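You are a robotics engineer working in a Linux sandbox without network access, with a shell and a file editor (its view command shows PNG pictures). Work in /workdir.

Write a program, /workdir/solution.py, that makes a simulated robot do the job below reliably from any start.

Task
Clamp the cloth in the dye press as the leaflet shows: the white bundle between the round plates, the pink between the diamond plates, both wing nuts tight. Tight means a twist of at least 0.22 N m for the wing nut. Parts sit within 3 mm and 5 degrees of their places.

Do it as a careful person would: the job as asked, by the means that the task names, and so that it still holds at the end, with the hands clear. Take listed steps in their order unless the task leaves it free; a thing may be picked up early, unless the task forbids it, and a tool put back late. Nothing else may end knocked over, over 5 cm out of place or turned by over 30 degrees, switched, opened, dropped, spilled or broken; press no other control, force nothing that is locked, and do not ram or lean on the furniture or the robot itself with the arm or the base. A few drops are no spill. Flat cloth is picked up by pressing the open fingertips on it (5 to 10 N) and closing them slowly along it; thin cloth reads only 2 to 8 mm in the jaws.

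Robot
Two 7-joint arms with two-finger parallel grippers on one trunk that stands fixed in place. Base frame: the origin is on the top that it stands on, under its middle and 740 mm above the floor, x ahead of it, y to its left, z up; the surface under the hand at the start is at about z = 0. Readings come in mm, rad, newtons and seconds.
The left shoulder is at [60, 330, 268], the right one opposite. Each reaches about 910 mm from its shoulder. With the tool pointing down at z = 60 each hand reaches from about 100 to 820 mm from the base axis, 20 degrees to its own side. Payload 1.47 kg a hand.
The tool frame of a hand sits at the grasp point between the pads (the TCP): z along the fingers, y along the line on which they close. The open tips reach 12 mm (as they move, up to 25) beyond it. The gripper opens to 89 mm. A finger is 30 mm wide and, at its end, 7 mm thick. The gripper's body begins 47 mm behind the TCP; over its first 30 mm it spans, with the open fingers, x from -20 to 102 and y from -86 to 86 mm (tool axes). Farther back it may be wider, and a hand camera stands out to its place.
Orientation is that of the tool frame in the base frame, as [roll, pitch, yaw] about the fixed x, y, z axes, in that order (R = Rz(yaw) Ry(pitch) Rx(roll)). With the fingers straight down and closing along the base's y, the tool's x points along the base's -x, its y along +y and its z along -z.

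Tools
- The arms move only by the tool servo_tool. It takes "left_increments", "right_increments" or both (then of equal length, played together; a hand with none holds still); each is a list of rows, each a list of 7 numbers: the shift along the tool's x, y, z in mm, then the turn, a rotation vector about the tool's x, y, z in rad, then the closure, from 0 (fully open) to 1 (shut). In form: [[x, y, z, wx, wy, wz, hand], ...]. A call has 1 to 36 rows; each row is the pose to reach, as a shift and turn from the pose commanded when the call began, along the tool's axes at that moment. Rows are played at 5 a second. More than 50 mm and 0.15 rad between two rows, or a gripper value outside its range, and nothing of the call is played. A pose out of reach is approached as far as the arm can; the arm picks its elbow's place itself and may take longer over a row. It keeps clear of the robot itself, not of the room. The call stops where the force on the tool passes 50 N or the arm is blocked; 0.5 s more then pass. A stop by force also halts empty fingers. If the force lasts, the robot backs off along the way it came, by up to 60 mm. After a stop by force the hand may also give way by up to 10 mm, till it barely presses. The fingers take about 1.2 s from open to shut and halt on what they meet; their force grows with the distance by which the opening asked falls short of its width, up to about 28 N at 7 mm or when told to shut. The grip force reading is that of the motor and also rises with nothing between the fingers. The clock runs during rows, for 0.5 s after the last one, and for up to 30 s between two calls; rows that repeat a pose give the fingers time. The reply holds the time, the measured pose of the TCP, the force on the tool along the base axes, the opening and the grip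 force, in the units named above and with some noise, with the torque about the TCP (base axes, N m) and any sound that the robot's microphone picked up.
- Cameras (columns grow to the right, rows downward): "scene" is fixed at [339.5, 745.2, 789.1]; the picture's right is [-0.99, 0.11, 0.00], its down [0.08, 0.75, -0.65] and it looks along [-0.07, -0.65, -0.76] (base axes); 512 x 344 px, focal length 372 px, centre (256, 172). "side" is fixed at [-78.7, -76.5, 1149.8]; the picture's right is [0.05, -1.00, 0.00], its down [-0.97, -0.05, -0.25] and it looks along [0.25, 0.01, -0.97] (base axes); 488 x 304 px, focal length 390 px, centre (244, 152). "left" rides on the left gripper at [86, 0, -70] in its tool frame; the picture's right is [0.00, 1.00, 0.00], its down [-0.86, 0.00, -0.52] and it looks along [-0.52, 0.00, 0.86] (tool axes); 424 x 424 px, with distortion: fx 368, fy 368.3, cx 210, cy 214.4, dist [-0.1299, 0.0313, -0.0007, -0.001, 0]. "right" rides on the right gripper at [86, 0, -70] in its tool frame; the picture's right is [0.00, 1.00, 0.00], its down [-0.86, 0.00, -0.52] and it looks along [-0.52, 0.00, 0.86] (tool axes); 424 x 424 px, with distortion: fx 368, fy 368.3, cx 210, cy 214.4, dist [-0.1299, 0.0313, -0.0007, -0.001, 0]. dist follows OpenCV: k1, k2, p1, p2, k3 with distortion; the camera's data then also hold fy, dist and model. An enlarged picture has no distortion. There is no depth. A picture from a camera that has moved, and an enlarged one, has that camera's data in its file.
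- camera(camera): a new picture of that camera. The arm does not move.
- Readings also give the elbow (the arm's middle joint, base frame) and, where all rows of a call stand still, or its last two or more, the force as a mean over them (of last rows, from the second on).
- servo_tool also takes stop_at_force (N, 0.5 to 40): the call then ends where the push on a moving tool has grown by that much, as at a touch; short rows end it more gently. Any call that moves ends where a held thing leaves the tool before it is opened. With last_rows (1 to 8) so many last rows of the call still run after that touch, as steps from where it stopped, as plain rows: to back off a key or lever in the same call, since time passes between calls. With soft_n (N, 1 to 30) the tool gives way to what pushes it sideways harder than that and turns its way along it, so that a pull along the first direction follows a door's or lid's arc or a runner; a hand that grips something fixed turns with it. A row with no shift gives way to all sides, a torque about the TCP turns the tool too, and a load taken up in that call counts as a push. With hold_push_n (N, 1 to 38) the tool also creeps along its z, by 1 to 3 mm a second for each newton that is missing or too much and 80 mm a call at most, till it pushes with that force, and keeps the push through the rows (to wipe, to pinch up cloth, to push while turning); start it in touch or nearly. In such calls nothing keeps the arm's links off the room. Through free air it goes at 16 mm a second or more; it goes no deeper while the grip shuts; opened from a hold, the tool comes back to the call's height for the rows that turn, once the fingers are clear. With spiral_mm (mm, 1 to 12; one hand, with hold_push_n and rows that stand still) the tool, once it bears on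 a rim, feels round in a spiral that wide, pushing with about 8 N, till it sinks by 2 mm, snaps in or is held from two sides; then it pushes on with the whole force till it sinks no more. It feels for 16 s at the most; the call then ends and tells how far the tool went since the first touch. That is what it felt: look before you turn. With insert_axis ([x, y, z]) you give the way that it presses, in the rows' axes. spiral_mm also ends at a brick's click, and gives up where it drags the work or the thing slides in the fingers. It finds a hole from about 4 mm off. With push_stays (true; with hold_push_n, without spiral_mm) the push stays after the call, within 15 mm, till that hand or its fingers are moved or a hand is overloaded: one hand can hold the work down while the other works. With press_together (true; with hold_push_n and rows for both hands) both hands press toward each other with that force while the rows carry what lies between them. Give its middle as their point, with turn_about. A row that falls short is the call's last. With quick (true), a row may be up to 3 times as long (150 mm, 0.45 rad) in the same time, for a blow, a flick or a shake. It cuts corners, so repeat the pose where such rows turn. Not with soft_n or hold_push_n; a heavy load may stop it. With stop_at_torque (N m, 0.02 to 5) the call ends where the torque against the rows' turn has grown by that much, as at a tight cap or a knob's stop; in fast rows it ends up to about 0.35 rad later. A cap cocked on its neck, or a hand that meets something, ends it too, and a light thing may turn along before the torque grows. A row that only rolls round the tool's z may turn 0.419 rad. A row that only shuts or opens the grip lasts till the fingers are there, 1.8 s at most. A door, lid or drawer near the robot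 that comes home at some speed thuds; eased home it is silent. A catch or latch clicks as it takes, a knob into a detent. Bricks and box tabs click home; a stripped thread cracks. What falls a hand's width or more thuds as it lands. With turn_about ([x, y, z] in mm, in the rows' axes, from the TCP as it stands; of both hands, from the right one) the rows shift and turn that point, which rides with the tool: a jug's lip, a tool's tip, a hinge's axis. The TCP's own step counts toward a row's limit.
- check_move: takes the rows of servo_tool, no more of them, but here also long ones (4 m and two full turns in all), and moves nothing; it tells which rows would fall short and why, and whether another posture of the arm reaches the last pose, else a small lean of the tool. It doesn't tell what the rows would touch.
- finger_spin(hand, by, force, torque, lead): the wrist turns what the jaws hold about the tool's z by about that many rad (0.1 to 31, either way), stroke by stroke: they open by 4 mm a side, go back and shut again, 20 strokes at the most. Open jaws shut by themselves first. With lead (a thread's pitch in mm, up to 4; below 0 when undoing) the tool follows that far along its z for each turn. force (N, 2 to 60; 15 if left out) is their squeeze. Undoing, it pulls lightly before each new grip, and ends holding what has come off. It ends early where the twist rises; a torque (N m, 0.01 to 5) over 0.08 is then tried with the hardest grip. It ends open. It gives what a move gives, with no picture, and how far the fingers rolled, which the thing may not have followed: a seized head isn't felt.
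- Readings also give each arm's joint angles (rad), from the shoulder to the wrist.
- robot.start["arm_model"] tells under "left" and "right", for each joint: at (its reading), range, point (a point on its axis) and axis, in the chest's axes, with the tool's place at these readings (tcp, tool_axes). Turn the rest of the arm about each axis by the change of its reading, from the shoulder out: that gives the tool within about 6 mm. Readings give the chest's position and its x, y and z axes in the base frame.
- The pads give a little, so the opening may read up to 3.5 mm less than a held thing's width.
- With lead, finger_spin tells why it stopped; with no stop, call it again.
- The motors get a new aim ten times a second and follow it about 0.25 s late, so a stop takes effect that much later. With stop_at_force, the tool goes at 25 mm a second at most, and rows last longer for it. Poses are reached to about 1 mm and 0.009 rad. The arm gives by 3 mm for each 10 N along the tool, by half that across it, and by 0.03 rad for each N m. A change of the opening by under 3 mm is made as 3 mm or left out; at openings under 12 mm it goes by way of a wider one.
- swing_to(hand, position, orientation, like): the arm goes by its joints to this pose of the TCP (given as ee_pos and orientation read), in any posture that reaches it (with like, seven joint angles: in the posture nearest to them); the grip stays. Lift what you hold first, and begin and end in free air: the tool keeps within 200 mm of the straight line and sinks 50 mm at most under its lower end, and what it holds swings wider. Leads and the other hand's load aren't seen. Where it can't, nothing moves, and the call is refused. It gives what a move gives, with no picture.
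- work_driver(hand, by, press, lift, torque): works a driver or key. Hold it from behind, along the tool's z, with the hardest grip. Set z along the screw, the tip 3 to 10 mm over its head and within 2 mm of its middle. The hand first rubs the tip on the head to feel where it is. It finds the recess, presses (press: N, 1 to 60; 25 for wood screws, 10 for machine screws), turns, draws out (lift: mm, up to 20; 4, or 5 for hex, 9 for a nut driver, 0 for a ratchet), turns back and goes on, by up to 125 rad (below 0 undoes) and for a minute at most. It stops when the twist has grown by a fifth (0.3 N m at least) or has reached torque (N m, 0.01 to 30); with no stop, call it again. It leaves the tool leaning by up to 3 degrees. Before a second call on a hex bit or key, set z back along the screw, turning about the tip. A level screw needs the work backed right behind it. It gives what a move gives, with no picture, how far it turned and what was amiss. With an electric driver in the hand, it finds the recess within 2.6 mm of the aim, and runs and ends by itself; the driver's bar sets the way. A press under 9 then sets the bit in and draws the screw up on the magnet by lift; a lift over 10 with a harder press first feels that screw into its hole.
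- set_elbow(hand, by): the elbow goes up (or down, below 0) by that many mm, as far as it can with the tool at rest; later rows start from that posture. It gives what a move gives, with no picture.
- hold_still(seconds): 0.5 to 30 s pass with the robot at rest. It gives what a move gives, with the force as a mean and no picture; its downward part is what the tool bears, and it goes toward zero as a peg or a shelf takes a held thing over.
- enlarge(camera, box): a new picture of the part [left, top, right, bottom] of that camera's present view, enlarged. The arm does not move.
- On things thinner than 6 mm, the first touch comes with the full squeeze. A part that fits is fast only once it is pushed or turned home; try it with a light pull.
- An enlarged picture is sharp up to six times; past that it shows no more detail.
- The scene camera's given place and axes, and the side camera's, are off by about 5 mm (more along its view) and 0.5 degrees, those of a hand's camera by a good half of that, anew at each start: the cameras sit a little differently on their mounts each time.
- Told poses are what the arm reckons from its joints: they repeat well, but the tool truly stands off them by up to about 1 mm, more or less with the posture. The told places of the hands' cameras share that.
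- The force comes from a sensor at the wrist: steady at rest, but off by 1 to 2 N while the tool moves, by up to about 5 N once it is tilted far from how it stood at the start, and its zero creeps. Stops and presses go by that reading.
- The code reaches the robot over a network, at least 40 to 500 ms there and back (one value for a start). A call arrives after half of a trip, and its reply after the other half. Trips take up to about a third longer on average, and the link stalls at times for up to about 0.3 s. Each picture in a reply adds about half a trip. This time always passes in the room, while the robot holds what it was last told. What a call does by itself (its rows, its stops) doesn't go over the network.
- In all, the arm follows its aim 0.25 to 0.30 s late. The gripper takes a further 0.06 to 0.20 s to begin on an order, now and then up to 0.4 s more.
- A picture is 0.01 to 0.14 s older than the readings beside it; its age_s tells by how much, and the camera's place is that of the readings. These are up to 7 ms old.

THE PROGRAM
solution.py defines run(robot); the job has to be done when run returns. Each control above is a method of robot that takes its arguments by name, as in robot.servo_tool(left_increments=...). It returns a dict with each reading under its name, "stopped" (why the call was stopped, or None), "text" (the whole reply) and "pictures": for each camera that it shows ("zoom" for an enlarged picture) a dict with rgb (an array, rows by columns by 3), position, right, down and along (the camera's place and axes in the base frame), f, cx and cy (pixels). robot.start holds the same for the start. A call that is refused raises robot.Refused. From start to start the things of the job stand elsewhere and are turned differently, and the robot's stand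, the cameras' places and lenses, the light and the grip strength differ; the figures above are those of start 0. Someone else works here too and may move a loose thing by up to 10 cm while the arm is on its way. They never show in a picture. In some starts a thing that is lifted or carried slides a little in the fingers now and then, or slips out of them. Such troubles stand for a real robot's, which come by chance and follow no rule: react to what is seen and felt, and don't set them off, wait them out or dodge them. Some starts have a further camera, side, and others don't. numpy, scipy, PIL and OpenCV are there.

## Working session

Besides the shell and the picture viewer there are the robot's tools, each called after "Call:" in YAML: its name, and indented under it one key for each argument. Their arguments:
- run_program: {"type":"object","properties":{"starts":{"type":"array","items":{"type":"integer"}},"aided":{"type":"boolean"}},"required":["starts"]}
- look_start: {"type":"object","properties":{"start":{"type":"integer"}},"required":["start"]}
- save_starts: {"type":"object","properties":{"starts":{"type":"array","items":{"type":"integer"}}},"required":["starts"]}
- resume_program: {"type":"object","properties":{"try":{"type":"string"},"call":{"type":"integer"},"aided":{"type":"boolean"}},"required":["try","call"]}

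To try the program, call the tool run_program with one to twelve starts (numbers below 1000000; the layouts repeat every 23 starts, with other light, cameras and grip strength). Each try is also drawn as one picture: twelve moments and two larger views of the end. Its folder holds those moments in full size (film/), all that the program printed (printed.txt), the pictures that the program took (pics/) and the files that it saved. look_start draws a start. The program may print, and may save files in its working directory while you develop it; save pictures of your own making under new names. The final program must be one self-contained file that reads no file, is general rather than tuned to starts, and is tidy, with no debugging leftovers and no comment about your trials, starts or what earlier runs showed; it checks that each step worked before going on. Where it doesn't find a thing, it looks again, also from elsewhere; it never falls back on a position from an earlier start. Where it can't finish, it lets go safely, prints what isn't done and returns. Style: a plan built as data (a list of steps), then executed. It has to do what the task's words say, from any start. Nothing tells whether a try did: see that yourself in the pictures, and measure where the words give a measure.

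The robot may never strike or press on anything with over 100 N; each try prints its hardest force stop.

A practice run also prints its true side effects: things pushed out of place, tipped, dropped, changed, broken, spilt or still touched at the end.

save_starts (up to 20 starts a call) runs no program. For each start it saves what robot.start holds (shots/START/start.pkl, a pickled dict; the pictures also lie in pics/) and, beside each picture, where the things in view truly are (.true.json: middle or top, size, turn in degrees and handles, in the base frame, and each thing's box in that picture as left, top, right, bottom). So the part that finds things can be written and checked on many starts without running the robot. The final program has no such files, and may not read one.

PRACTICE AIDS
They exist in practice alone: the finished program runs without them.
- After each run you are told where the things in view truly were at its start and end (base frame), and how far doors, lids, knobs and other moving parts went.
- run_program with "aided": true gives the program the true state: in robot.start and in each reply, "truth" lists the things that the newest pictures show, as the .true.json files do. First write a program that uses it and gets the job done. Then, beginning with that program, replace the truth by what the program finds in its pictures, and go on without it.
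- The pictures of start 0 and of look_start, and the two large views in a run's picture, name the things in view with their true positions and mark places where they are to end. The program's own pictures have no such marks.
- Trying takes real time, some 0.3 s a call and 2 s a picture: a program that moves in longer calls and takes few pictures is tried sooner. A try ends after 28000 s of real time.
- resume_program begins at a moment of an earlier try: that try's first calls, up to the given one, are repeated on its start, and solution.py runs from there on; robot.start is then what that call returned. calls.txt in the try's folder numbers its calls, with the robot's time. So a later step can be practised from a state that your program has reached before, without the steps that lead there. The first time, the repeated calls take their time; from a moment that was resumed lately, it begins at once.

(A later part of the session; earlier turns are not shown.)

View /workdir/my/a125.png

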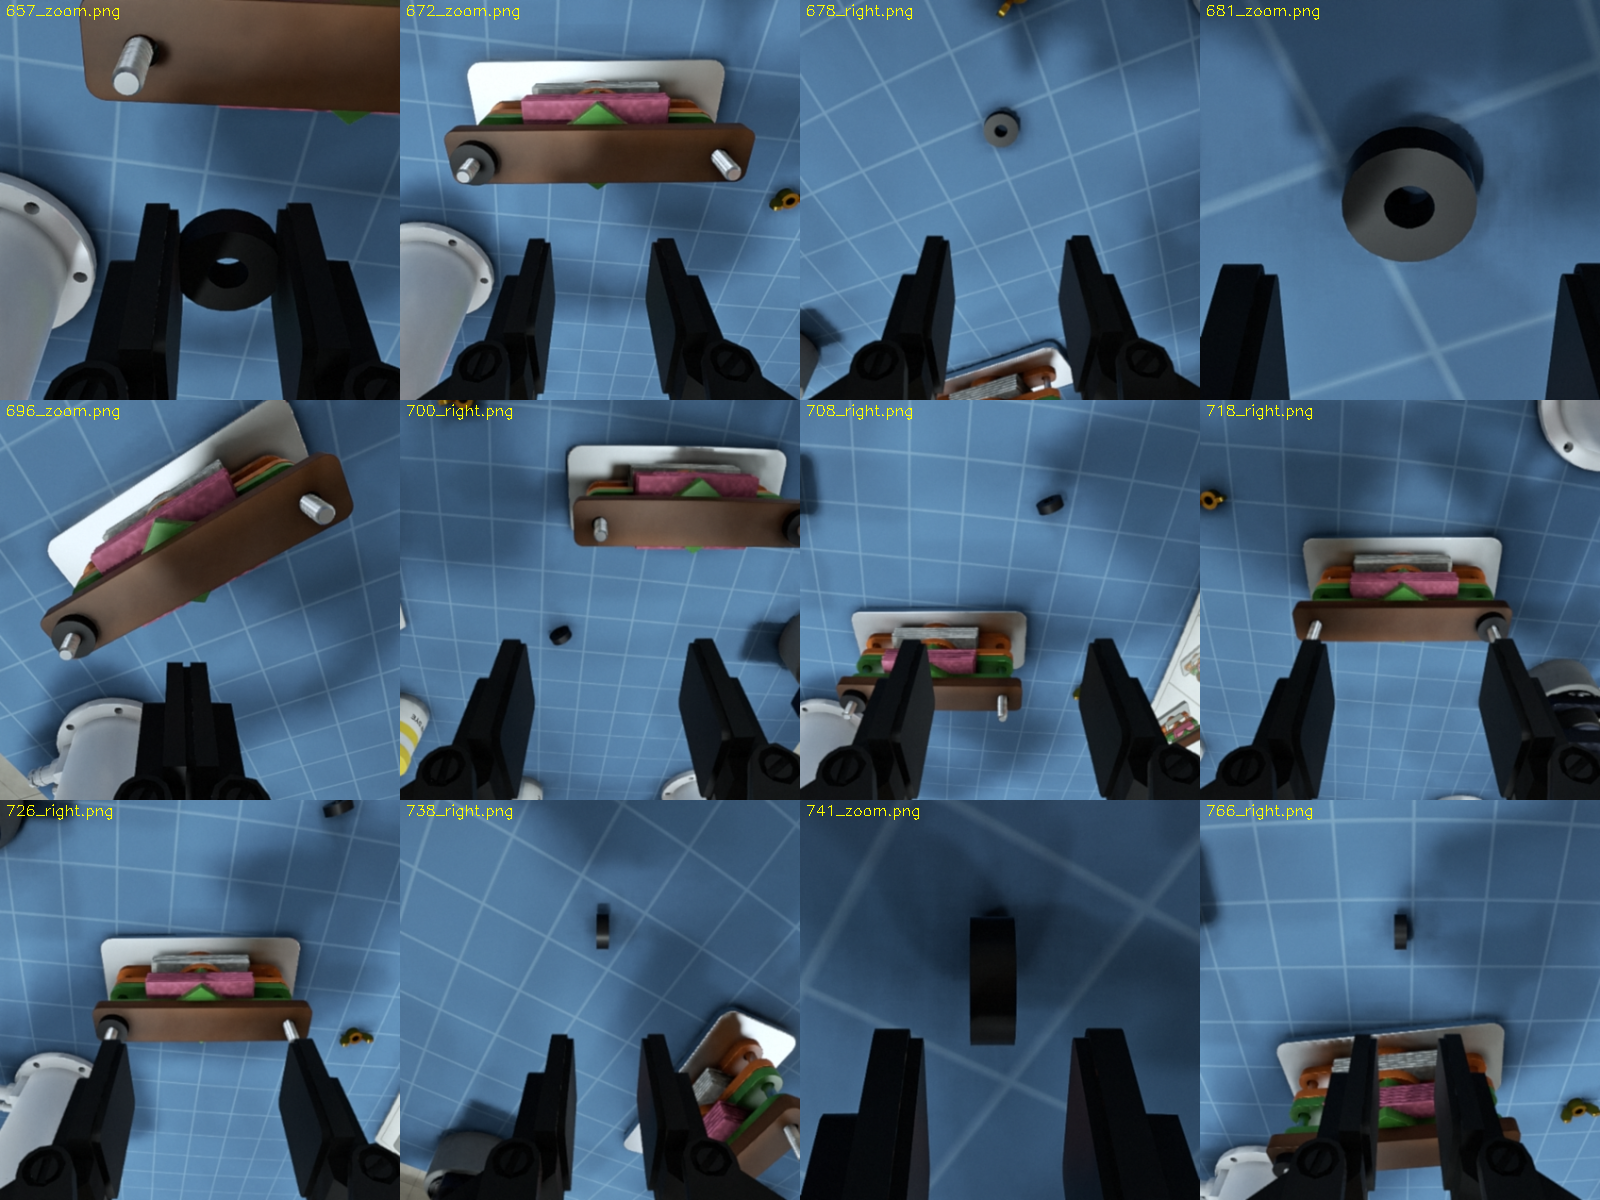

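```bash
cd /workdir && cat src/d_bench.py | cut -c1-200
```

```text
# --------------------------------------------------------------------------------------- the table

HAND_BOXES = [
    ((-28, 28), (-50, 50), (-140, -50)),    # housing
    ((-34, 34), (-34, 34), (-290, -140)),   # wrist
    ((74, 105), (-19, 19), (-99, -70)),     # camera
    ((40, 70), (0, 0), (-115, -100)),       # its strut
    ((-60, -40), (-16, 16), (-121, -82)),   # plug
]


@lru_cache(maxsize=None)
def hand_model(gap):
    """Points all over the fingers, points all over the rest of the hand, and boxes that enclose them."""
    steps = np.linspace((gap / 2 + 16, tip_reach(gap) - 45), (min(gap / 2 + 47, 86), -55), 4)[1:]
    body = HAND_BOXES + [((-10, 10), (side * (y - 15), side * y), (-68, z + 3)) for y, z in steps for side in (-1, 1)]
    fingers = finger_boxes(gap, -1) + finger_boxes(gap, 1)
    return (np.vstack([box_points(*box, 11) for box in fingers]), np.vstack([box_points(*box, 23) for box in body]),
            np.sort(fingers + body, axis=2))


class Relief:
    """The heights of what stands on the table, and points along the studs, to keep a hand clear of them."""

    def __init__(self, chart, heights, studs, kept_free):
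        self.chart, self.heights, self.studs = chart, heights, studs
        self.widened = cv2.dilate(heights, disc(2))
        self.room = cv2.distanceTransform((heights + kept_free <= 0).astype(np.uint8), cv2.DIST_L2, 3) * chart.cell

    def height_at(self, points):
        return self.chart.read(self.heights, points)

    def room_at(self, points):
        return self.chart.read(self.room, points)

    def clear(self, arm, pose, gap, held=None):
        """Whether the hand, and what it holds, is clear of everything at this pose."""
        frame = hand_frame(pose)
        fingers, body, boxes = hand_model(round(gap))
        if held:
            body = np.vstack([body, held.points[::5]])
            boxes = np.vstack([boxes, [np.c_[held.points.min(0), held.points.max(0)]]])
        studs = apply(np.linalg.inv(frame), self.studs)[:, None]
        fingers, body = apply(frame, fingers), np.vstack([apply(frame, body), arm.wrist(pose)[0] - [0, 0, 70]])
        return not (((studs > boxes[..., 0] - 6) & (studs < boxes[..., 1] + 6)).all(2).any()
                    or (fingers[:, 2] < self.height_at(fingers) + 0.5).any()
                    or (body[:, 2] < self.chart.read(self.widened, body) + 3).any())


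def studs_of(press, z=STUD_TOP):
    return apply(press, [(-STUD_OFFSET, 0, z), (STUD_OFFSET, 0, z)])


def towed(press, index, angle, length):
    """The poses that the press goes through when it is pulled by one stud, at this angle to its length."""
    sign, poses = 2 * index - 1, [press]
    step = sign * 5 * (press @ turn("z", angle))[:3, 0]
    for _ in range(round(length / 5)):
        studs = studs_of(poses[-1])
        lead = studs[index] + step
        dx, dy, _ = sign * (lead - studs[1 - index])
        poses.append(flat_pose(*lead[:2], np.arctan2(dy, dx)) @ shift(-sign * STUD_OFFSET))
    return poses


def covers(press, thing):
    """Whether the press's base, standing like this, would come too near a loose part."""
    points = apply(np.linalg.inv(press), thing.points)
    return bool((abs(points[:, :2]) < (BASE.length / 2 + 10, BASE.width / 2 + 7)).all(1).any())


class Table:
    """What is known of the table: the loose parts, the press with its stack, and what is in the way."""

    def __init__(self):
        self.chart = Chart(4)
        self.bare = np.zeros(self.chart.size, np.uint8)
        self.leaflet = None
        self.press = None
        self.home = None        # where the press stood at first
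        self.kept_free = []     # poses of the press that no part may be put in the way of
        self.loose = []
        self.stacked = {}       # for each step, its part with a pose relative to the press

    def studs(self, z=STUD_TOP):
        return studs_of(self.press, z)

    def press_parts(self):
        studs = [Thing(STUD, shift(*foot)) for foot in self.studs(0.0)]
        stack = [Thing(part.kind, self.press @ part.pose) for part in self.stacked.values()]
        return [Thing(BASE, self.press), *studs, *stack]

    def things(self):
        return self.press_parts() + self.loose

    def of_kind(self, kind):
        return [thing for thing in self.loose if thing.kind is kind]

    def note_bare(self, view):
        mat = cv2.morphologyEx(view.colours["mat"], cv2.MORPH_CLOSE, disc(1))
        self.bare |= sample(cv2.morphologyEx(mat, cv2.MORPH_OPEN, disc(3)), view.project(self.chart.points(0.0)))

    def note_parts(self, view, kinds, trust=1.0):
        """Add the parts that a view shows to the loose ones, and give them."""
        ignore = np.zeros(view.size, np.uint8)
        for part in self.press_parts():
            ignore |= view.silhouette(part.kind.shape, part.pose)
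        seen = [thing for kind in kinds for thing in detect(view, kind, cv2.dilate(ignore, disc(3)))]
        for thing in seen:
            log('seen', thing.kind.name, np.round(thing.middle, 1), round(np.degrees(heading(thing.pose)), 1), thing.upright, round(thing.score, 2))  #D
            thing.score *= trust
            same = [other for other in self.loose
                    if other.kind is thing.kind and distance(other.middle, thing.middle) < 0.9 * thing.kind.width]
            if trust >= 1 or all(other.score < thing.score for other in same):
                self.loose = [other for other in self.loose if other not in same] + [thing]
        return seen

    def review(self, views, kinds):
        """From several views of one place, doubt the parts that no longer show and add those of these kinds that do."""
        for thing in self.loose:
            fills = [likeness(view, thing.kind, thing.pose)[0] for view in views if view.shows(thing.points).all()]
            if thing.on_mat and len(fills) > 1:
                log('review', thing.kind.name, np.round(thing.middle), np.round(fills, 2), round(thing.score, 2))  #D
                thing.score = min(thing.score, 0.3 + max(fills))
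        for view in views:
            self.note_parts(view, kinds, trust=0.85)

    def forget(self, *things):
        self.loose = [other for other in self.loose if other not in things]

    def relief(self, without=(), press=True):
        chart = self.chart
        depth, width, height = LEAFLET_SIZE
        x, y, _ = np.moveaxis(apply(np.linalg.inv(self.leaflet), chart.points(0.0)), 2, 0)
        heights = np.where((x > -4) & (abs(y) < width / 2 + 10), np.minimum(x * height / depth, height) + 12, 0)
        known = (x > -30) & (abs(y) < width / 2 + 30)
        columns = [(shoulder, 66, 16) for shoulder in SHOULDERS.values()]
        columns += [(shoulder, 46, 340) for shoulder in SHOULDERS.values()]
        columns += [((0, 0), 48, 80), ((-10, 0), 18, 600), ((-70, 0), 48, 600)]
        heights[(abs(chart.xy) < (73, 26)).all(2)] = POST_TOP
        for place, radius, top in columns:
            away = np.linalg.norm(chart.xy - place[:2], axis=2)
            heights = np.maximum(heights, top * (away < radius))
            known |= away < radius + 70
        for thing in self.things() if press else self.loose:
            footprint = chart.footprint(thing.kind.shape, thing.pose)
            self.bare |= cv2.dilate(footprint, disc(3))
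            if thing not in without:
                tops = np.zeros(chart.size, np.float32)
                np.maximum.at(tops, chart.cells(thing.points), thing.points[:, 2])
                tops = cv2.dilate(tops, disc(thing.kind.width / 2 / chart.cell + 1))
                heights = np.maximum(heights, footprint * tops)
        clutter = cv2.morphologyEx(((self.bare == 0) & ~known).astype(np.uint8), cv2.MORPH_OPEN, disc(6))
        studs = np.vstack([self.studs(z) for z in np.arange(STUD_TOP, BASE_TOP, -10)]) if press else np.zeros((0, 3))
        kept_free = sum(chart.footprint(BASE.shape, pose) for pose in self.kept_free)
        return Relief(chart, np.maximum(heights, clutter * CLUTTER_HEIGHT).astype(np.float32), studs, kept_free)


# ------------------------------------------------------------------------------------------- grips

ENDS, SIDES, FACES = range(3)
RIGHTING_TILT, RIGHTING_TURN = 0.95, 1.37
BETWEEN_STUDS = -4.0    # grips this far toward the camera leave both studs clear of the hand


@dataclass(frozen=True)
class Grip:
    """A way to take a part."""
    yaw: float              # roughly: it follows the part's own heading
    tilt: float = 0.0
    ahead: float = 0.0      # of the part's middle
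    by: int = SIDES
    rise: float = 0.0       # over the usual height
    tip_back: float = 0.0   # by how much the tilt lessens before the part is put down

    def section(self, thing, reach=PAD_HALF_WIDTH + 5):
        """The yaw of the hand, and the part's points between the pads, ahead and to the left of its middle."""
        yaw = self.yaw
        if thing.kind is not WASHER or abs(thing.pose[2, 2]) < 0.7:
            yaw += wrap(grip_yaws(thing, self.by)[0] - yaw, PI)
        points = apply(turn("z", -yaw) @ shift(*-thing.middle[:2]), thing.points)
        away = abs(points[:, 0] - self.ahead)
        return yaw, points[away < max(reach, away.min() + 2)]

    def width(self, thing):
        return float(np.ptp(self.section(thing)[1][:, 1]))

    def opening(self, thing):
        return min(self.width(thing) + 13, FULL_GAP)

    def pose(self, thing):
        kind, (yaw, points) = thing.kind, self.section(thing)
        if self.tip_back and not kind.pivot:    # square to a sloping plate
            return backed_off(np.array([*thing.middle, yaw, self.tilt]), tip_reach(kind.width) - kind.height / 2)
        pivot = (kind.pivot - kind.height / 2) * thing.pose[:2, 2] @ [np.cos(yaw), np.sin(yaw)] if kind.pivot else 0.0
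        heights = self.section(thing, 20 if kind.pivot else 4)[1][:, 2]
        z = max(heights.min(), heights.max() - 30, 0.0) + (1.5 if kind.holes else 3.0) + self.rise
        past_corner = 2 / np.tan(2 * self.tilt) if self.tilt else 0.0
        lowest = moved(np.array([*thing.middle[:2], z, yaw, self.tilt]), ahead=self.ahead + pivot + past_corner,
                       left=(points[:, 1].min() + points[:, 1].max()) / 2)
        return with_tips_at(lowest, min(np.ptp(points[:, 1]), FULL_GAP))


def with_tips_at(pose, gap):
    """The pose of the hand that brings the lowest edge of its fingertips to the place of this pose."""
    edge = shift(-np.sign(pose[4]) * PAD_HALF_WIDTH, 0, tip_reach(gap))
    return hand_pose(hand_frame(pose) @ np.linalg.inv(edge))


def grip_yaws(thing, by=SIDES):
    """The yaws at which the jaws close along one of a part's axes; none if that is too steep."""
    axis = thing.pose[:3, by]
    if thing.kind is WASHER and by != FACES:
        if abs(thing.pose[2, 2]) >= 0.7:
            return np.arange(0, 2 * PI, PI / 8)
        axis = np.cross(thing.pose[:3, 2], [0, 0, 1])
    return np.arctan2(axis[1], axis[0]) + np.array([PI / 2, -PI / 2]) if abs(axis[2]) < 0.75 else []


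def fitting_grips(thing):
    """Grips with which a part can go straight onto the press."""
    ahead = 0.0 if thing.kind.pivot else BETWEEN_STUDS
    ready = thing.upright and (thing.on_mat or not thing.kind.holes)
    return [Grip(yaw, ahead=ahead) for yaw in grip_yaws(thing)] if ready else []


def righting_grips(thing):
    """Grips with which a small part on its side is stood up, or a nut on its wings is laid on its side."""
    toward_top = np.arctan2(thing.pose[1, 2], thing.pose[0, 2])
    excess = min(thing.pitch - ON_ITS_SIDE, RIGHTING_TURN)
    if thing.upright or not thing.on_mat or not len(grip_yaws(thing, ENDS)):
        return []
    if excess > 0.2:
        return [Grip(toward_top, min(excess - lean, RIGHTING_TILT), by=ENDS, tip_back=excess) for lean in (0.0, 0.3)]
    yaws = [toward_top] if thing.kind is NUT else [toward_top, toward_top + PI]
    return [Grip(yaw, RIGHTING_TILT, by=ENDS, tip_back=RIGHTING_TURN) for yaw in yaws]


def levelling_grips(thing):
    """Grips with which a plate that leans, or hangs on the studs, is brought level before it is lifted."""
    if thing.kind.holes < 2 or abs(thing.pose[2, 1]) > 0.4:
        return []
    slopes = [(yaw, np.arctan(thing.pose[2, 0] / (thing.pose[:3, 0] @ turn("z", yaw)[:3, 0]))) for yaw in grip_yaws(thing)]
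    return [Grip(yaw, slope, tip_back=slope) for yaw, slope in slopes if 0.06 < abs(slope) < 0.8]


def shifting_grips(thing):
    """All grips that will do to move a part to a handier place."""
    kind = thing.kind
    ways = [ENDS, SIDES, FACES] if kind is NUT else [SIDES, FACES]
    offsets = [0.0] if kind.pivot else [0.0, -52.0, 52.0] if kind.holes else [0.0, -22.0, 22.0]
    level = np.hypot(*thing.pose[:2, 0])
    tilts = [0.0, 0.25, -0.25, 0.45, -0.45, 0.62, 0.8]
    rises = [0.0] if thing.on_mat else [0.0, 2.5]
    return [Grip(yaw, tilt, ahead * level, by, rise) for by in ways
            for yaw, tilt, ahead, rise in product(grip_yaws(thing, by), tilts, offsets, rises)]


def levelled(pose, held):
    """The upright pose of a tilted hand that lifts the lower end of a held plate to the height of the other."""
    low = held.middle - [np.sign(pose[4]) * STUD_OFFSET, 0, 0]
    upright = hand_pose(hand_frame(pose) @ shift(*low) @ turn("y", -pose[4]) @ shift(*-low))
    return moved(upright, up=2 * STUD_OFFSET * abs(np.sin(pose[4])))


def approach_to(pose):
    """The poses from which a hand looks at a part, from afar and from near, and the one where it grips."""
    rise = max(TRAVEL_HEIGHT - pose[2], 0.0)
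    return [at_height(backed_off(pose, min(90, rise)), pose[2] + rise), backed_off(pose, min(38, rise)), pose]
```

```bash
cd /workdir && sed -n 1,480p src/e_job.py | cut -c1-200
```

```text
# ----------------------------------------------------------------------------------------- the job

@dataclass(frozen=True)
class Step:
    title: str
    action: str
    kind: Kind = None
    level: float = 0.0      # height of the part's underside once it sits in the press
    stud: int = 0           # -1 or 1 for a part that goes on one stud
    torque: float = 0.0

    @property
    def seat(self):
        return flat_pose(self.stud * STUD_OFFSET, 0, PI * (self.stud < 0), self.level)


PLAN = [
    Step("look over the table", "survey"),
    Step("find the press and room to work round it", "prepare_press"),
    Step("first round plate", "fit_part", ROUND, 11),
    Step("white bundle", "fit_part", WHITE, 20),
    Step("centre the white bundle", "straighten", WHITE, 20),
    Step("second round plate", "fit_part", ROUND, 38),
    Step("first diamond plate", "fit_part", DIAMOND, 47),
    Step("see that the white bundle has stayed", "straighten", WHITE, 20),
    Step("pink bundle", "fit_part", PINK, 56),
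    Step("centre the pink bundle", "straighten", PINK, 56),
    Step("second diamond plate", "fit_part", DIAMOND, 74),
    Step("clamp bar", "fit_part", BAR, 83),
    Step("see that the pink bundle has stayed", "straighten", PINK, 56),
    Step("first washer", "fit_part", WASHER, 95, -1),
    Step("second washer", "fit_part", WASHER, 95, 1),
    Step("put on the first wing nut", "fit_part", NUT, THREAD_START, -1),
    Step("put on the second wing nut", "fit_part", NUT, THREAD_START, 1),
    Step("run the first wing nut down", "screw", NUT, NUT_SEAT, -1),
    Step("run the second wing nut down", "screw", NUT, NUT_SEAT, 1, SNUG_TORQUE),
    Step("tighten the first wing nut", "screw", NUT, NUT_SEAT, -1, TIGHT_TORQUE),
    Step("tighten the second wing nut", "screw", NUT, NUT_SEAT, 1, TIGHT_TORQUE),
    Step("leave the press where it stood", "return_press"),
    Step("move the hands clear", "park"),
]
FITTING = {(step.kind, step.stud): step for step in PLAN if step.action == "fit_part"}

SURVEY_POSES = [(330, 440, 400, 0.8), (400, 520, 400, PI), (420, 150, 400, PI), (240, 110, 200, PI), (270, 150, 400, 0.0)]
SEARCH_POSES = [(330, 330, 330, PI), (330, 0, 330, 2.2), (170, 90, 330, 1.9), (200, 600, 330, -1.9),
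                (400, 380, 330, -1.2)]
PARKING_POSE = (200, 680, 330, PI)
NUDGES = [(1, 0, 0), (-1, 0, 0), (0, 0.5, 0.0075), (0, -0.5, -0.0075), (0, 1, 0), (0, -1, 0), (0, 0.3, -0.012),
          (0, -0.3, 0.012)]     # ahead, to the left and in yaw: each moves a plate's holes by up to 1 mm
SPIN_OPENING = 52.0
SHEDDING_OPENING = 30.0     # frees a washer that clings to the shut fingertips
NUT_GRIP = tip_reach(NUT.width) + 3.5      # height of the TCP over the underside of a nut that it turns
STUD_GRIP = STUD_TOP - 28
AWKWARD = 0.95          # cost of working at the press above which it is slid to a better place
NEAR_HOME = 45.0
MOST_TURNS = 9
ATTEMPTS = 8


def on_side_of(arm, x, y, z, yaw):
    return np.array([x, arm.outward * y, z, arm.outward * yaw, 0.0])


def around(points, radius):
    return (np.reshape(points, (-1, 1, 3)) + box_points(*[(-radius, radius)] * 3)).reshape(-1, 3)


def cheapest(options):
    """The options of finite cost, cheapest first and without their costs."""
    return [option[1:] for option in sorted((o for o in options if o[0] < np.inf), key=lambda o: o[0])]


class Job:
    def __init__(self, robot):
        self.robot = robot
        self.arms = [Arm(robot, side) for side in SHOULDERS]
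        self.arms[0].other, self.arms[1].other = self.arms[::-1]
        self.working = None
        self.done = set()
        self.mishaps = []       # places where something went wrong, until that has been looked into
        self.spots_tried = []   # places where the part that is being fetched has been put down
        self.vain_grips = []    # poses at which the fingers met something or missed their part
        self.table = Table()

    # Getting about

    def use(self, arm):
        """Make this the arm that works, and park the other one."""
        if self.working not in (None, arm):
            self.park()
        self.working = arm

    def park(self, step=None):
        self.working.untwist()
        self.travel(self.working, on_side_of(self.working, *PARKING_POSE))

    def way(self, arm, start, goal):
        """A route that passes over everything on the table."""
        if self.table.press is None:
            return arm.route(start, goal, 330.0)
        relief = self.table.relief()
        for level in np.arange(TRAVEL_HEIGHT, 400, 30):
            poses = arm.route(start, goal, level)
            across = [p for p in poses if min(distance(p, start), distance(p, goal)) > 1 or p[2] >= level]
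            if all(relief.clear(arm, moved(pose, up=-6), arm.gap, arm.held) for pose in across):
                break
        return poses

    def travel(self, arm, goal):
        poses = self.way(arm, arm.pose, goal)
        if not arm.can_follow(poses):
            middle = arm.unwound(on_side_of(arm, 350, 250, 330, PI))
            detour = self.way(arm, arm.pose, middle) + self.way(arm, middle, goal)
            if not arm.can_follow(detour):
                raise Trouble(f"the {arm.side} arm finds no way")
            poses = detour
        stride = 7 if abs(goal[4]) > 0.3 else len(poses)      # the elbow tends to sink as the hand tilts
        for first in range(0, len(poses), stride):
            arm.follow(poses[first:first + stride])
            arm.raise_elbow()

    def can_visit(self, arm, *visits):
        """Whether the arm can go through each list of poses in turn, coming back to its first pose."""
        legs, here = [], arm.pose
        for first, *rest in visits:
            legs.append(self.way(arm, here, first))
            here = legs[-1][-1]
            legs += [[moved(pose, yaw=here[3] - first[3])] for pose in rest + rest[-2::-1] + [first]]
        return arm.can_follow(*legs)

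    def cost(self, arm, poses, gap, relief):
        """How awkward these poses are for the arm; infinite if one is out of reach or meets something."""
        strain = max(arm.strain(pose) for pose in poses)
        if strain == np.inf or not all(relief.clear(arm, pose, gap) for pose in poses):
            return np.inf
        return strain

    def go_and_see(self, arm, points, lowest=200.0, yaw=None):
        """Bring the hand to a place from which its camera sees all these points, with about the given yaw."""
        lens, here, middle, relief = arm.lens, arm.pose, points.mean(0), self.table.relief()
        blind = lens.hull(finger_points(arm.gap, 1)) | lens.hull(finger_points(arm.gap, -1))
        if arm.held:
            blind |= lens.silhouette(arm.held.kind.shape, arm.held.pose)
        blind = cv2.dilate(blind, disc(8), borderValue=1)
        options = []
        first = here[3] if yaw is None else yaw
        for turned, z, left, slope in product(np.arange(-7, 9) * PI / 8, lowest + np.arange(0, 161, 40),
                                              (0, -60, 60, -110, 110), (0.25, 0.37, 0.5)):
            pose = moved(np.array([*middle[:2], z, first + turned, 0.0]), left=left,
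                         ahead=CAMERA_PLACE[0] - slope * (z - CAMERA_PLACE[2] - middle[2]))
            pixels = lens.project(apply(np.linalg.inv(hand_frame(pose)), points))
            if not sample(blind, pixels[None], outside=1).any():
                effort = z / 100 + abs(left) / 100 + self.cost(arm, [moved(pose, up=-10)], arm.gap, relief)
                if yaw is None:
                    options.append((effort + abs(arm.unwound(pose)[3] - here[3]) + distance(pose, here) / 300, pose))
                else:
                    options.append((effort + 3 * abs(turned) - slope, pose))
        for pose, in cheapest(options)[:40:4]:
            poses = self.way(arm, here, pose)
            if arm.can_follow(poses):
                return arm.follow(poses)
        raise Trouble("no place to look from")

    # Finding things

    def wanted(self):
        """How many of each kind are still to go onto the press."""
        kinds = [step.kind for step in PLAN if step.action == "fit_part" and step not in self.table.stacked]
        return {kind: kinds.count(kind) for kind in kinds}

    def missing(self):
        """The kinds of which fewer are known to lie about than are wanted."""
        return [kind for kind, count in self.wanted().items() if len(self.table.of_kind(kind)) < count]

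    def keep_likeliest(self):
        best_first = sorted(self.table.loose, key=lambda thing: -thing.score)
        self.table.loose = [thing for kind, count in self.wanted().items()
                            for thing in [thing for thing in best_first if thing.kind is kind][:count]]

    def fixed_views(self):
        for name in ("scene", "side"):
            if name in self.robot.start["pictures"]:
                picture = self.robot.camera(camera=name)["pictures"][name]
                yield View(picture, Camera(camera_frame(picture)))

    def tour(self, poses):
        """Views from these poses by the one arm, and from their mirror images by the other."""
        for arm in sorted(self.arms, key=lambda arm: arm is not self.working):
            self.use(arm)
            for pose in poses:
                route = self.way(arm, arm.pose, on_side_of(arm, *pose))
                if arm.can_follow(route):
                    arm.follow(route)
                    yield arm.look()

    def survey(self, step):
        table = self.table
        for arm in sorted(self.arms, key=lambda arm: -arm.outward * arm.pose[1]):
            arm.follow(arm.route(arm.pose, on_side_of(arm, *SURVEY_POSES[0]), 400.0))
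        views = list(self.tour(SURVEY_POSES))
        bases = ([base for view in views for base in detect(view, BASE)]
                 or [base for view in self.tour(SEARCH_POSES) for base in detect(view, BASE)])
        for t in bases: log('seen base', np.round(t.middle, 1), round(t.score, 2))  #D
        if not bases:
            raise Trouble("the press is not to be seen")
        table.press = table.home = max(bases, key=lambda thing: thing.score).pose
        for view in views:
            table.note_bare(view)
            table.note_parts(view, self.wanted(), trust=0.95)
        table.leaflet = find_leaflet(table.chart, table.bare)
        self.keep_likeliest()
        log('SURVEY', [(t.kind.name, np.round(t.middle).tolist(), round(t.score, 2)) for t in table.loose]); cv2.imwrite('relief.png', (np.sqrt(table.relief().heights) * 13).clip(0, 255).astype(np.uin

    def look_round(self, place):
        """Look from several sides for missing parts, which may lie in any way near this place."""
        table, arm, views = self.table, self.working, []
        arm.opening = max(arm.opening, SPIN_OPENING)
        points = np.r_[place[:2], 0] + box_points((-55, 55), (-55, 55), (0, 0))
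        yaws = heading(table.press) + np.arange(4) * PI / 2
        for yaw in sorted(yaws, key=lambda yaw: arm.wrist(np.array([*place[:2], 250, yaw, 0]))[1]):
            self.go_and_see(arm, points, 250.0, yaw)
            views.append(arm.look())
        table.review(views, [kind for kind in self.wanted() if kind not in self.missing()])
        self.keep_likeliest()
        relief = table.relief()
        for kind in self.missing():
            pickle.dump(dict(views=[v.n for v in views], kind=kind.name, known=[(t.kind.name, t.pose) for t in table.things()], place=place, heights=relief.heights), open('hunt%03d.pkl' % views[0].n, 
            thing = Hunt(views, kind, table.things()).find(place, relief.height_at)
            if thing:
                table.loose.append(thing)

    def search(self, kind):
        """Look all over the table for the missing parts of this kind."""
        for views, trust in ((self.tour(SURVEY_POSES[::-1]), 0.95), (self.tour(SEARCH_POSES), 0.95),
                             (self.fixed_views(), 0.8)):
            for view in views:
                self.table.note_parts(view, [kind], trust)
                if kind not in self.missing():
                    return

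    def seen_stud(self, view, side):
        """The tip of a stud, by its own edges or by the nut that sits on it, or None."""
        table = self.table
        nut = set(self.wanted()) <= {NUT} and self.seen_on_press(view, FITTING[NUT, side])
        if nut:
            return apply(table.press, [*nut.middle[:2], STUD_TOP])
        return find_stud(view, table.studs()[(side + 1) // 2], 6.0)

    def fix_press(self, view):
        """Set the press's pose by the tips of both studs; False if the view doesn't show them."""
        tips = [self.seen_stud(view, side) for side in (-1, 1)]
        if any(tip is None for tip in tips) or abs(distance(*tips) - 2 * STUD_OFFSET) > 1.5:
            return False
        (x, y, _), (dx, dy, _) = np.mean(tips, axis=0), tips[1] - tips[0]
        self.table.press = flat_pose(x, y, np.arctan2(dy, dx))
        log('PRESS', self.working.side, round(x, 2), round(y, 2), round(np.degrees(np.arctan2(dy, dx)), 2), round(distance(*tips), 2))  #D
        return True

    def look_for_base(self, arm, height):
        table = self.table
        self.go_and_see(arm, table.studs(0.0), height)
        view = arm.look()
        if arm.held:
            view.hide(view.silhouette(arm.held.kind.shape, arm.frame @ arm.held.pose))
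        if bases := detect(view, BASE):
            pose = max(bases, key=lambda thing: thing.score).pose
            table.press = pose @ turn("z", PI * (pose[:3, 0] @ table.press[:3, 0] < 0))

    def measure_press(self, arm):
        """Bring the press's pose up to date, and give the view that showed it.

        A change is believed only if the outline of the base, or a second view, bears it out.
        """
        table = self.table
        earlier = [table.press]
        for turned, height in ((0.0, 300.0), (0.6, 380.0), (-1.2, 340.0), (-0.6, None)):
            self.go_and_see(arm, around(table.studs(), 7), yaw=arm.pose[3] + turned if turned else None)
            view = arm.look(np.vstack([around(table.studs(), 16), table.studs(40.0)]))
            outline, support = fit([view], BASE, table.press, search=12.0)
            found = self.fix_press(view)
            if not found and support > 0.5:
                table.press = outline
                found = self.fix_press(view)
            if found:
                if any(max(map(distance, table.studs(), studs_of(pose))) < 2.2 for pose in [outline, *earlier]):
                    return view
                log('UNCONFIRMED')  #D
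                earlier.append(table.press)
            elif height:
                self.look_for_base(arm, height)
        raise Trouble("the studs of the press are not to be seen")

    # Room round the press

    def sweeps(self, stud, relief):
        """Ways to turn a nut on this stud: the cost, the arm, the yaw to start at and the stroke."""
        yaws, options = np.arange(0, 2 * PI, PI / 12), []
        for arm in self.arms:
            poses = [np.array([*stud[:2], NUT_SEAT + NUT_GRIP, yaw, 0.0]) for yaw in yaws]
            costs = [self.cost(arm, [pose, at_height(pose, TRAVEL_HEIGHT)], SPIN_OPENING, relief) for pose in poses]
            for first, count in product(range(len(yaws)), (12, 6)):
                wind, stroke = arm.wrist(poses[first])[1], count * PI / 12
                if wind - stroke > -PI:
                    effort = abs(wind - stroke / 2) / 5 + 3 * (stroke < PI) + 0.2 * (arm is not self.working)
                    options.append((effort + max(costs[first - k] for k in range(count + 1)), arm, yaws[first], stroke))
        return options

    def awkwardness(self, press, relief):
        """How hard it is to work at the press if it stands like this."""
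        if relief.room_at(studs_of(press)).min() < NUT.length / 2 + 12:
            return np.inf
        plate = Thing(ROUND, press @ shift(z=BASE_TOP))
        stacking = min(self.grip_cost(arm, plate, Grip(yaw, ahead=BETWEEN_STUDS), relief)
                       for arm, yaw in product(self.arms, grip_yaws(plate)))
        return max(stacking, *(min(cost for cost, *_ in self.sweeps(stud, relief)) for stud in studs_of(press)))

    def tows(self, relief, present):
        """Ways to pull the press to a better place: the stud to take, the poses on the way and the parts in it."""
        table, options = self.table, []
        for index, angle, length in product((0, 1), np.radians(np.arange(-45, 46, 15)), (25, 40, 60, 80, 100, 120)):
            path = towed(table.press, index, angle, length)
            if min(relief.room_at(Thing(BASE, pose).points).min() for pose in path[4:]) < 4:
                continue
            cost = max(self.awkwardness(pose, relief) for pose in path[-2:])
            if cost < min(present, 9) - 0.25:
                ends = [studs_of(pose, STUD_GRIP)[index] for pose in (path[0], path[-1])]
                ways = [[np.r_[end, yaw, 0.0] for end in ends] for yaw in np.arange(0, 2 * PI, PI / 6)]
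                in_way = [thing for thing in table.loose if any(covers(pose, thing) for pose in path[1:])]
                effort = length / 100 + 0.6 * (length > NEAR_HOME) + abs(angle) / 2 + 0.4 * len(in_way)
                effort += min(max(map(arm.strain, way)) for arm, way in product(self.arms, ways))
                options.append((cost + 2 * (cost > AWKWARD) + effort, ways, path, in_way))
        return cheapest(options)

    def prepare_press(self, step):
        """Measure the press, and slide it if it stands too near something to work there."""
        table = self.table
        for _ in range(8):
            self.use(min(self.arms, key=lambda arm: abs(distance(arm.shoulder, table.press[:3, 3]) - 420)
                         + 100 * (arm is not self.working)))
            self.measure_press(self.working)
            table.kept_free = []
            relief = table.relief(without=table.loose, press=False)
            present = self.awkwardness(table.press, relief)
            log('AWKWARD', round(present, 2))  #D
            for ways, path, in_way in self.tows(relief, present)[:12:2] if present > AWKWARD else ():
                if hold := self.sliding_hold(ways, STUD):
                    break
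            else:
                return
            log('TOW', np.round(studs_of(path[-1])).tolist(), [t.kind.name for t in in_way])  #D
            if in_way:
                table.kept_free = path
                self.relay(in_way[:1])
            else:
                self.slide(hold, STUD)
        raise Trouble("there is no room to work round the press")

    def sliding_hold(self, ways, kind):
        """An arm, and the poses of one of the ways, by which it can take a part of this kind and slide it; or None."""
        relief = self.table.relief(press=False)
        options = [(self.cost(arm, [start, end, at_height(start, TRAVEL_HEIGHT)], kind.width + 20, relief)
                    + abs(arm.wrist(start)[1]) / 10 + 0.3 * (arm is not self.working), arm, start, end)
                   for arm, (start, end) in product(self.arms, ways)]
        for arm, start, end in cheapest(options):
            self.use(arm)
            if self.can_visit(arm, [at_height(start, TRAVEL_HEIGHT), start, end]):
                return arm, start, end
        return None

    def slide(self, hold, kind):
        if hold is None:
            raise Trouble(f"neither hand gets at the {kind.name}")
        arm, start, end = hold
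        arm.opening = kind.width + 20
        self.travel(arm, at_height(start, TRAVEL_HEIGHT))
        if arm.feel(start, 4.0, 5.0):
            raise Trouble(f"the fingers met something above the {kind.name}")
        if not kind.holes:
            arm.trim(start)
        arm.set_jaws(kind.width - 9)
        if abs(arm.gap - kind.width) > 5:
            raise Trouble(f"the fingers missed the {kind.name}")
        arm.feel(arm.pose + end - start, 25.0, 4.0)
        self.let_go(arm)
        self.withdraw(arm)

    def return_press(self, step):
        """Slide the press back if it has come far from where it stood."""
        table = self.table
        for _ in range(3):
            back = np.r_[table.home[:3, 3] - table.press[:3, 3], wrap(heading(table.home) - heading(table.press)), 0.0]
            excess = max(np.hypot(*back[:2]) / NEAR_HOME, abs(back[3]) / 0.45)
            if excess < 1:
                return
            bar = Thing(BAR, table.press @ FITTING[BAR, 0].seat)
            starts = [Grip(yaw, rise=1.5).pose(bar) for yaw in grip_yaws(bar)]
            self.slide(self.sliding_hold([(start, start + back * (1 - 0.85 / excess)) for start in starts], BAR), BAR)
            self.measure_press(self.working)
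        raise Trouble("the press does not slide back")

    # Taking a part

    def seatings(self, arm, step, in_hand, relief):
        """The poses of the hand that put a part, held like this, in its place; best first, with their costs."""
        options = []
        for yaw in np.arange(0, 2 * PI, PI / 8 if step.kind.pivot else PI):
            pose = hand_pose(self.table.press @ step.seat @ turn("z", yaw) @ np.linalg.inv(in_hand))
            cost = self.cost(arm, [pose, at_height(pose, TRAVEL_HEIGHT)], step.kind.width + 12, relief)
            options.append((cost + abs(arm.wrist(pose)[1]) / 10, pose))
        return sorted((option for option in options if option[0] < np.inf), key=lambda option: option[0])

    def seats_by_arm(self, step):
        """For each arm that can put this step's part in its place: the poses for that, with their costs."""
        model = Thing(step.kind, np.eye(4))
        in_hand = np.linalg.inv(hand_frame(fitting_grips(model)[0].pose(model)))
        relief = self.table.relief(press=False)
        return {arm: seats for arm in self.arms if (seats := self.seatings(arm, step, in_hand, relief))}

    def grip_cost(self, arm, thing, grip, relief, spare=0.0):
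        far, near, pose = approach_to(grip.pose(thing))
        awkward = 2 * abs(grip.tilt) + abs(grip.ahead) / 60 + grip.rise / 5 + abs(arm.wrist(far)[1]) / 10
        awkward += 2 * abs(thing.pose[2, grip.by]) * (thing.kind is not WASHER)
        vain_tries = sum(distance(pose, vain) < 12 and abs(wrap(pose[3] - vain[3], PI)) < 0.5 for vain in self.vain_grips)
        awkward += vain_tries if vain_tries < 2 else np.inf
        return awkward + self.cost(arm, [pose, near, (near + far) / 2, far], grip.opening(thing) + spare, relief)

    def handy_places(self, arm, held, tilt, relief, fitters=()):
        """Poses of the hand that set a held part down in the open, where one of the fitters can go on with it."""
        spots = box_points((180, 460), (-480, 480), (0, 0), 20)
        spots = spots[relief.room_at(spots) > held.kind.width / 2 + 12]
        costs = np.linalg.norm(spots - self.table.press[:3, 3], axis=1) / 6 - np.minimum(relief.room_at(spots), 80)
        costs += abs(np.linalg.norm(spots[:, :2] - arm.shoulder[:2], axis=1) - 350) / 4
        costs += sum(80 * (np.linalg.norm(spots - spot, axis=1) < 60) for spot in self.spots_tried)
        gap = min(np.ptp(held.points[:, 1]) + 13, FULL_GAP)
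        for spot in spots[np.argsort(costs)][:200]:
            options = []
            for yaw in np.arange(0, 2 * PI, PI / 6):
                hanging = Thing(held.kind, hand_frame([0, 0, 0, yaw, tilt]) @ held.pose)
                pose = np.array([*(spot - hanging.middle)[:2], -hanging.points[:, 2].min(), yaw, tilt])
                after = Thing(held.kind, hand_frame(pose) @ held.pose).settled()
                if relief.room_at(after.points).min() < 12:
                    continue
                cost = self.cost(arm, approach_to(moved(pose, up=2)), gap, relief)
                if cost < 1.3:
                    takers = product(fitters or self.arms, fitting_grips(after)[::3 if after.kind is WASHER else 1])
                    cost += min(self.grip_cost(taker, after, grip, relief, 8.0) - 2 * abs(grip.tilt)
                                for taker, grip in [*takers, *product(self.arms, righting_grips(after))])
                if cost < 1.3:
                    options.append((cost + abs(arm.wrist(pose)[1]) / 5, pose))
            yield from (pose for pose, in cheapest(options)[:1])

    def ranked_grips(self, things, grips, arm_costs):
        """Ways to take one of the things, best first: the arm, the thing and the grip."""
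        options = []
        for thing in things:
            relief = self.table.relief(without=[thing])
            doubt = 3 * (1 - thing.score) + distance(thing.middle, self.table.press[:3, 3]) / 500
            options += [(doubt + cost + 0.3 * (arm is not self.working) + self.grip_cost(arm, thing, grip, relief),
                         arm, thing, grip) for grip in grips(thing) for arm, cost in arm_costs.items()]
        return cheapest(options)

    def direct_grip(self, things, fitters):
        """An arm, a thing and a grip with which it can go straight onto the press, or None.

        An arm that turns out not to get to the press is taken off the fitters.
        """
        for arm, thing, grip in self.ranked_grips(things, fitting_grips, {arm: fitters[arm][0][0] for arm in fitters}):
            if arm in fitters:
                self.use(arm)
                if not any(self.can_visit(arm, approach_to(seat)) for _, seat in fitters[arm]):
                    del fitters[arm]
                elif self.can_visit(arm, approach_to(grip.pose(thing))):
                    return arm, thing, grip
        return None

    def relay(self, things, fitters=()):
        """Move one of the things to an open place where it is handier, and stand it up if it lies on its side."""
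        either = dict.fromkeys(self.arms, 0.0)
        for arm, thing, grip in (self.ranked_grips(things, righting_grips, either)
                                 + self.ranked_grips(things, levelling_grips, either)
```

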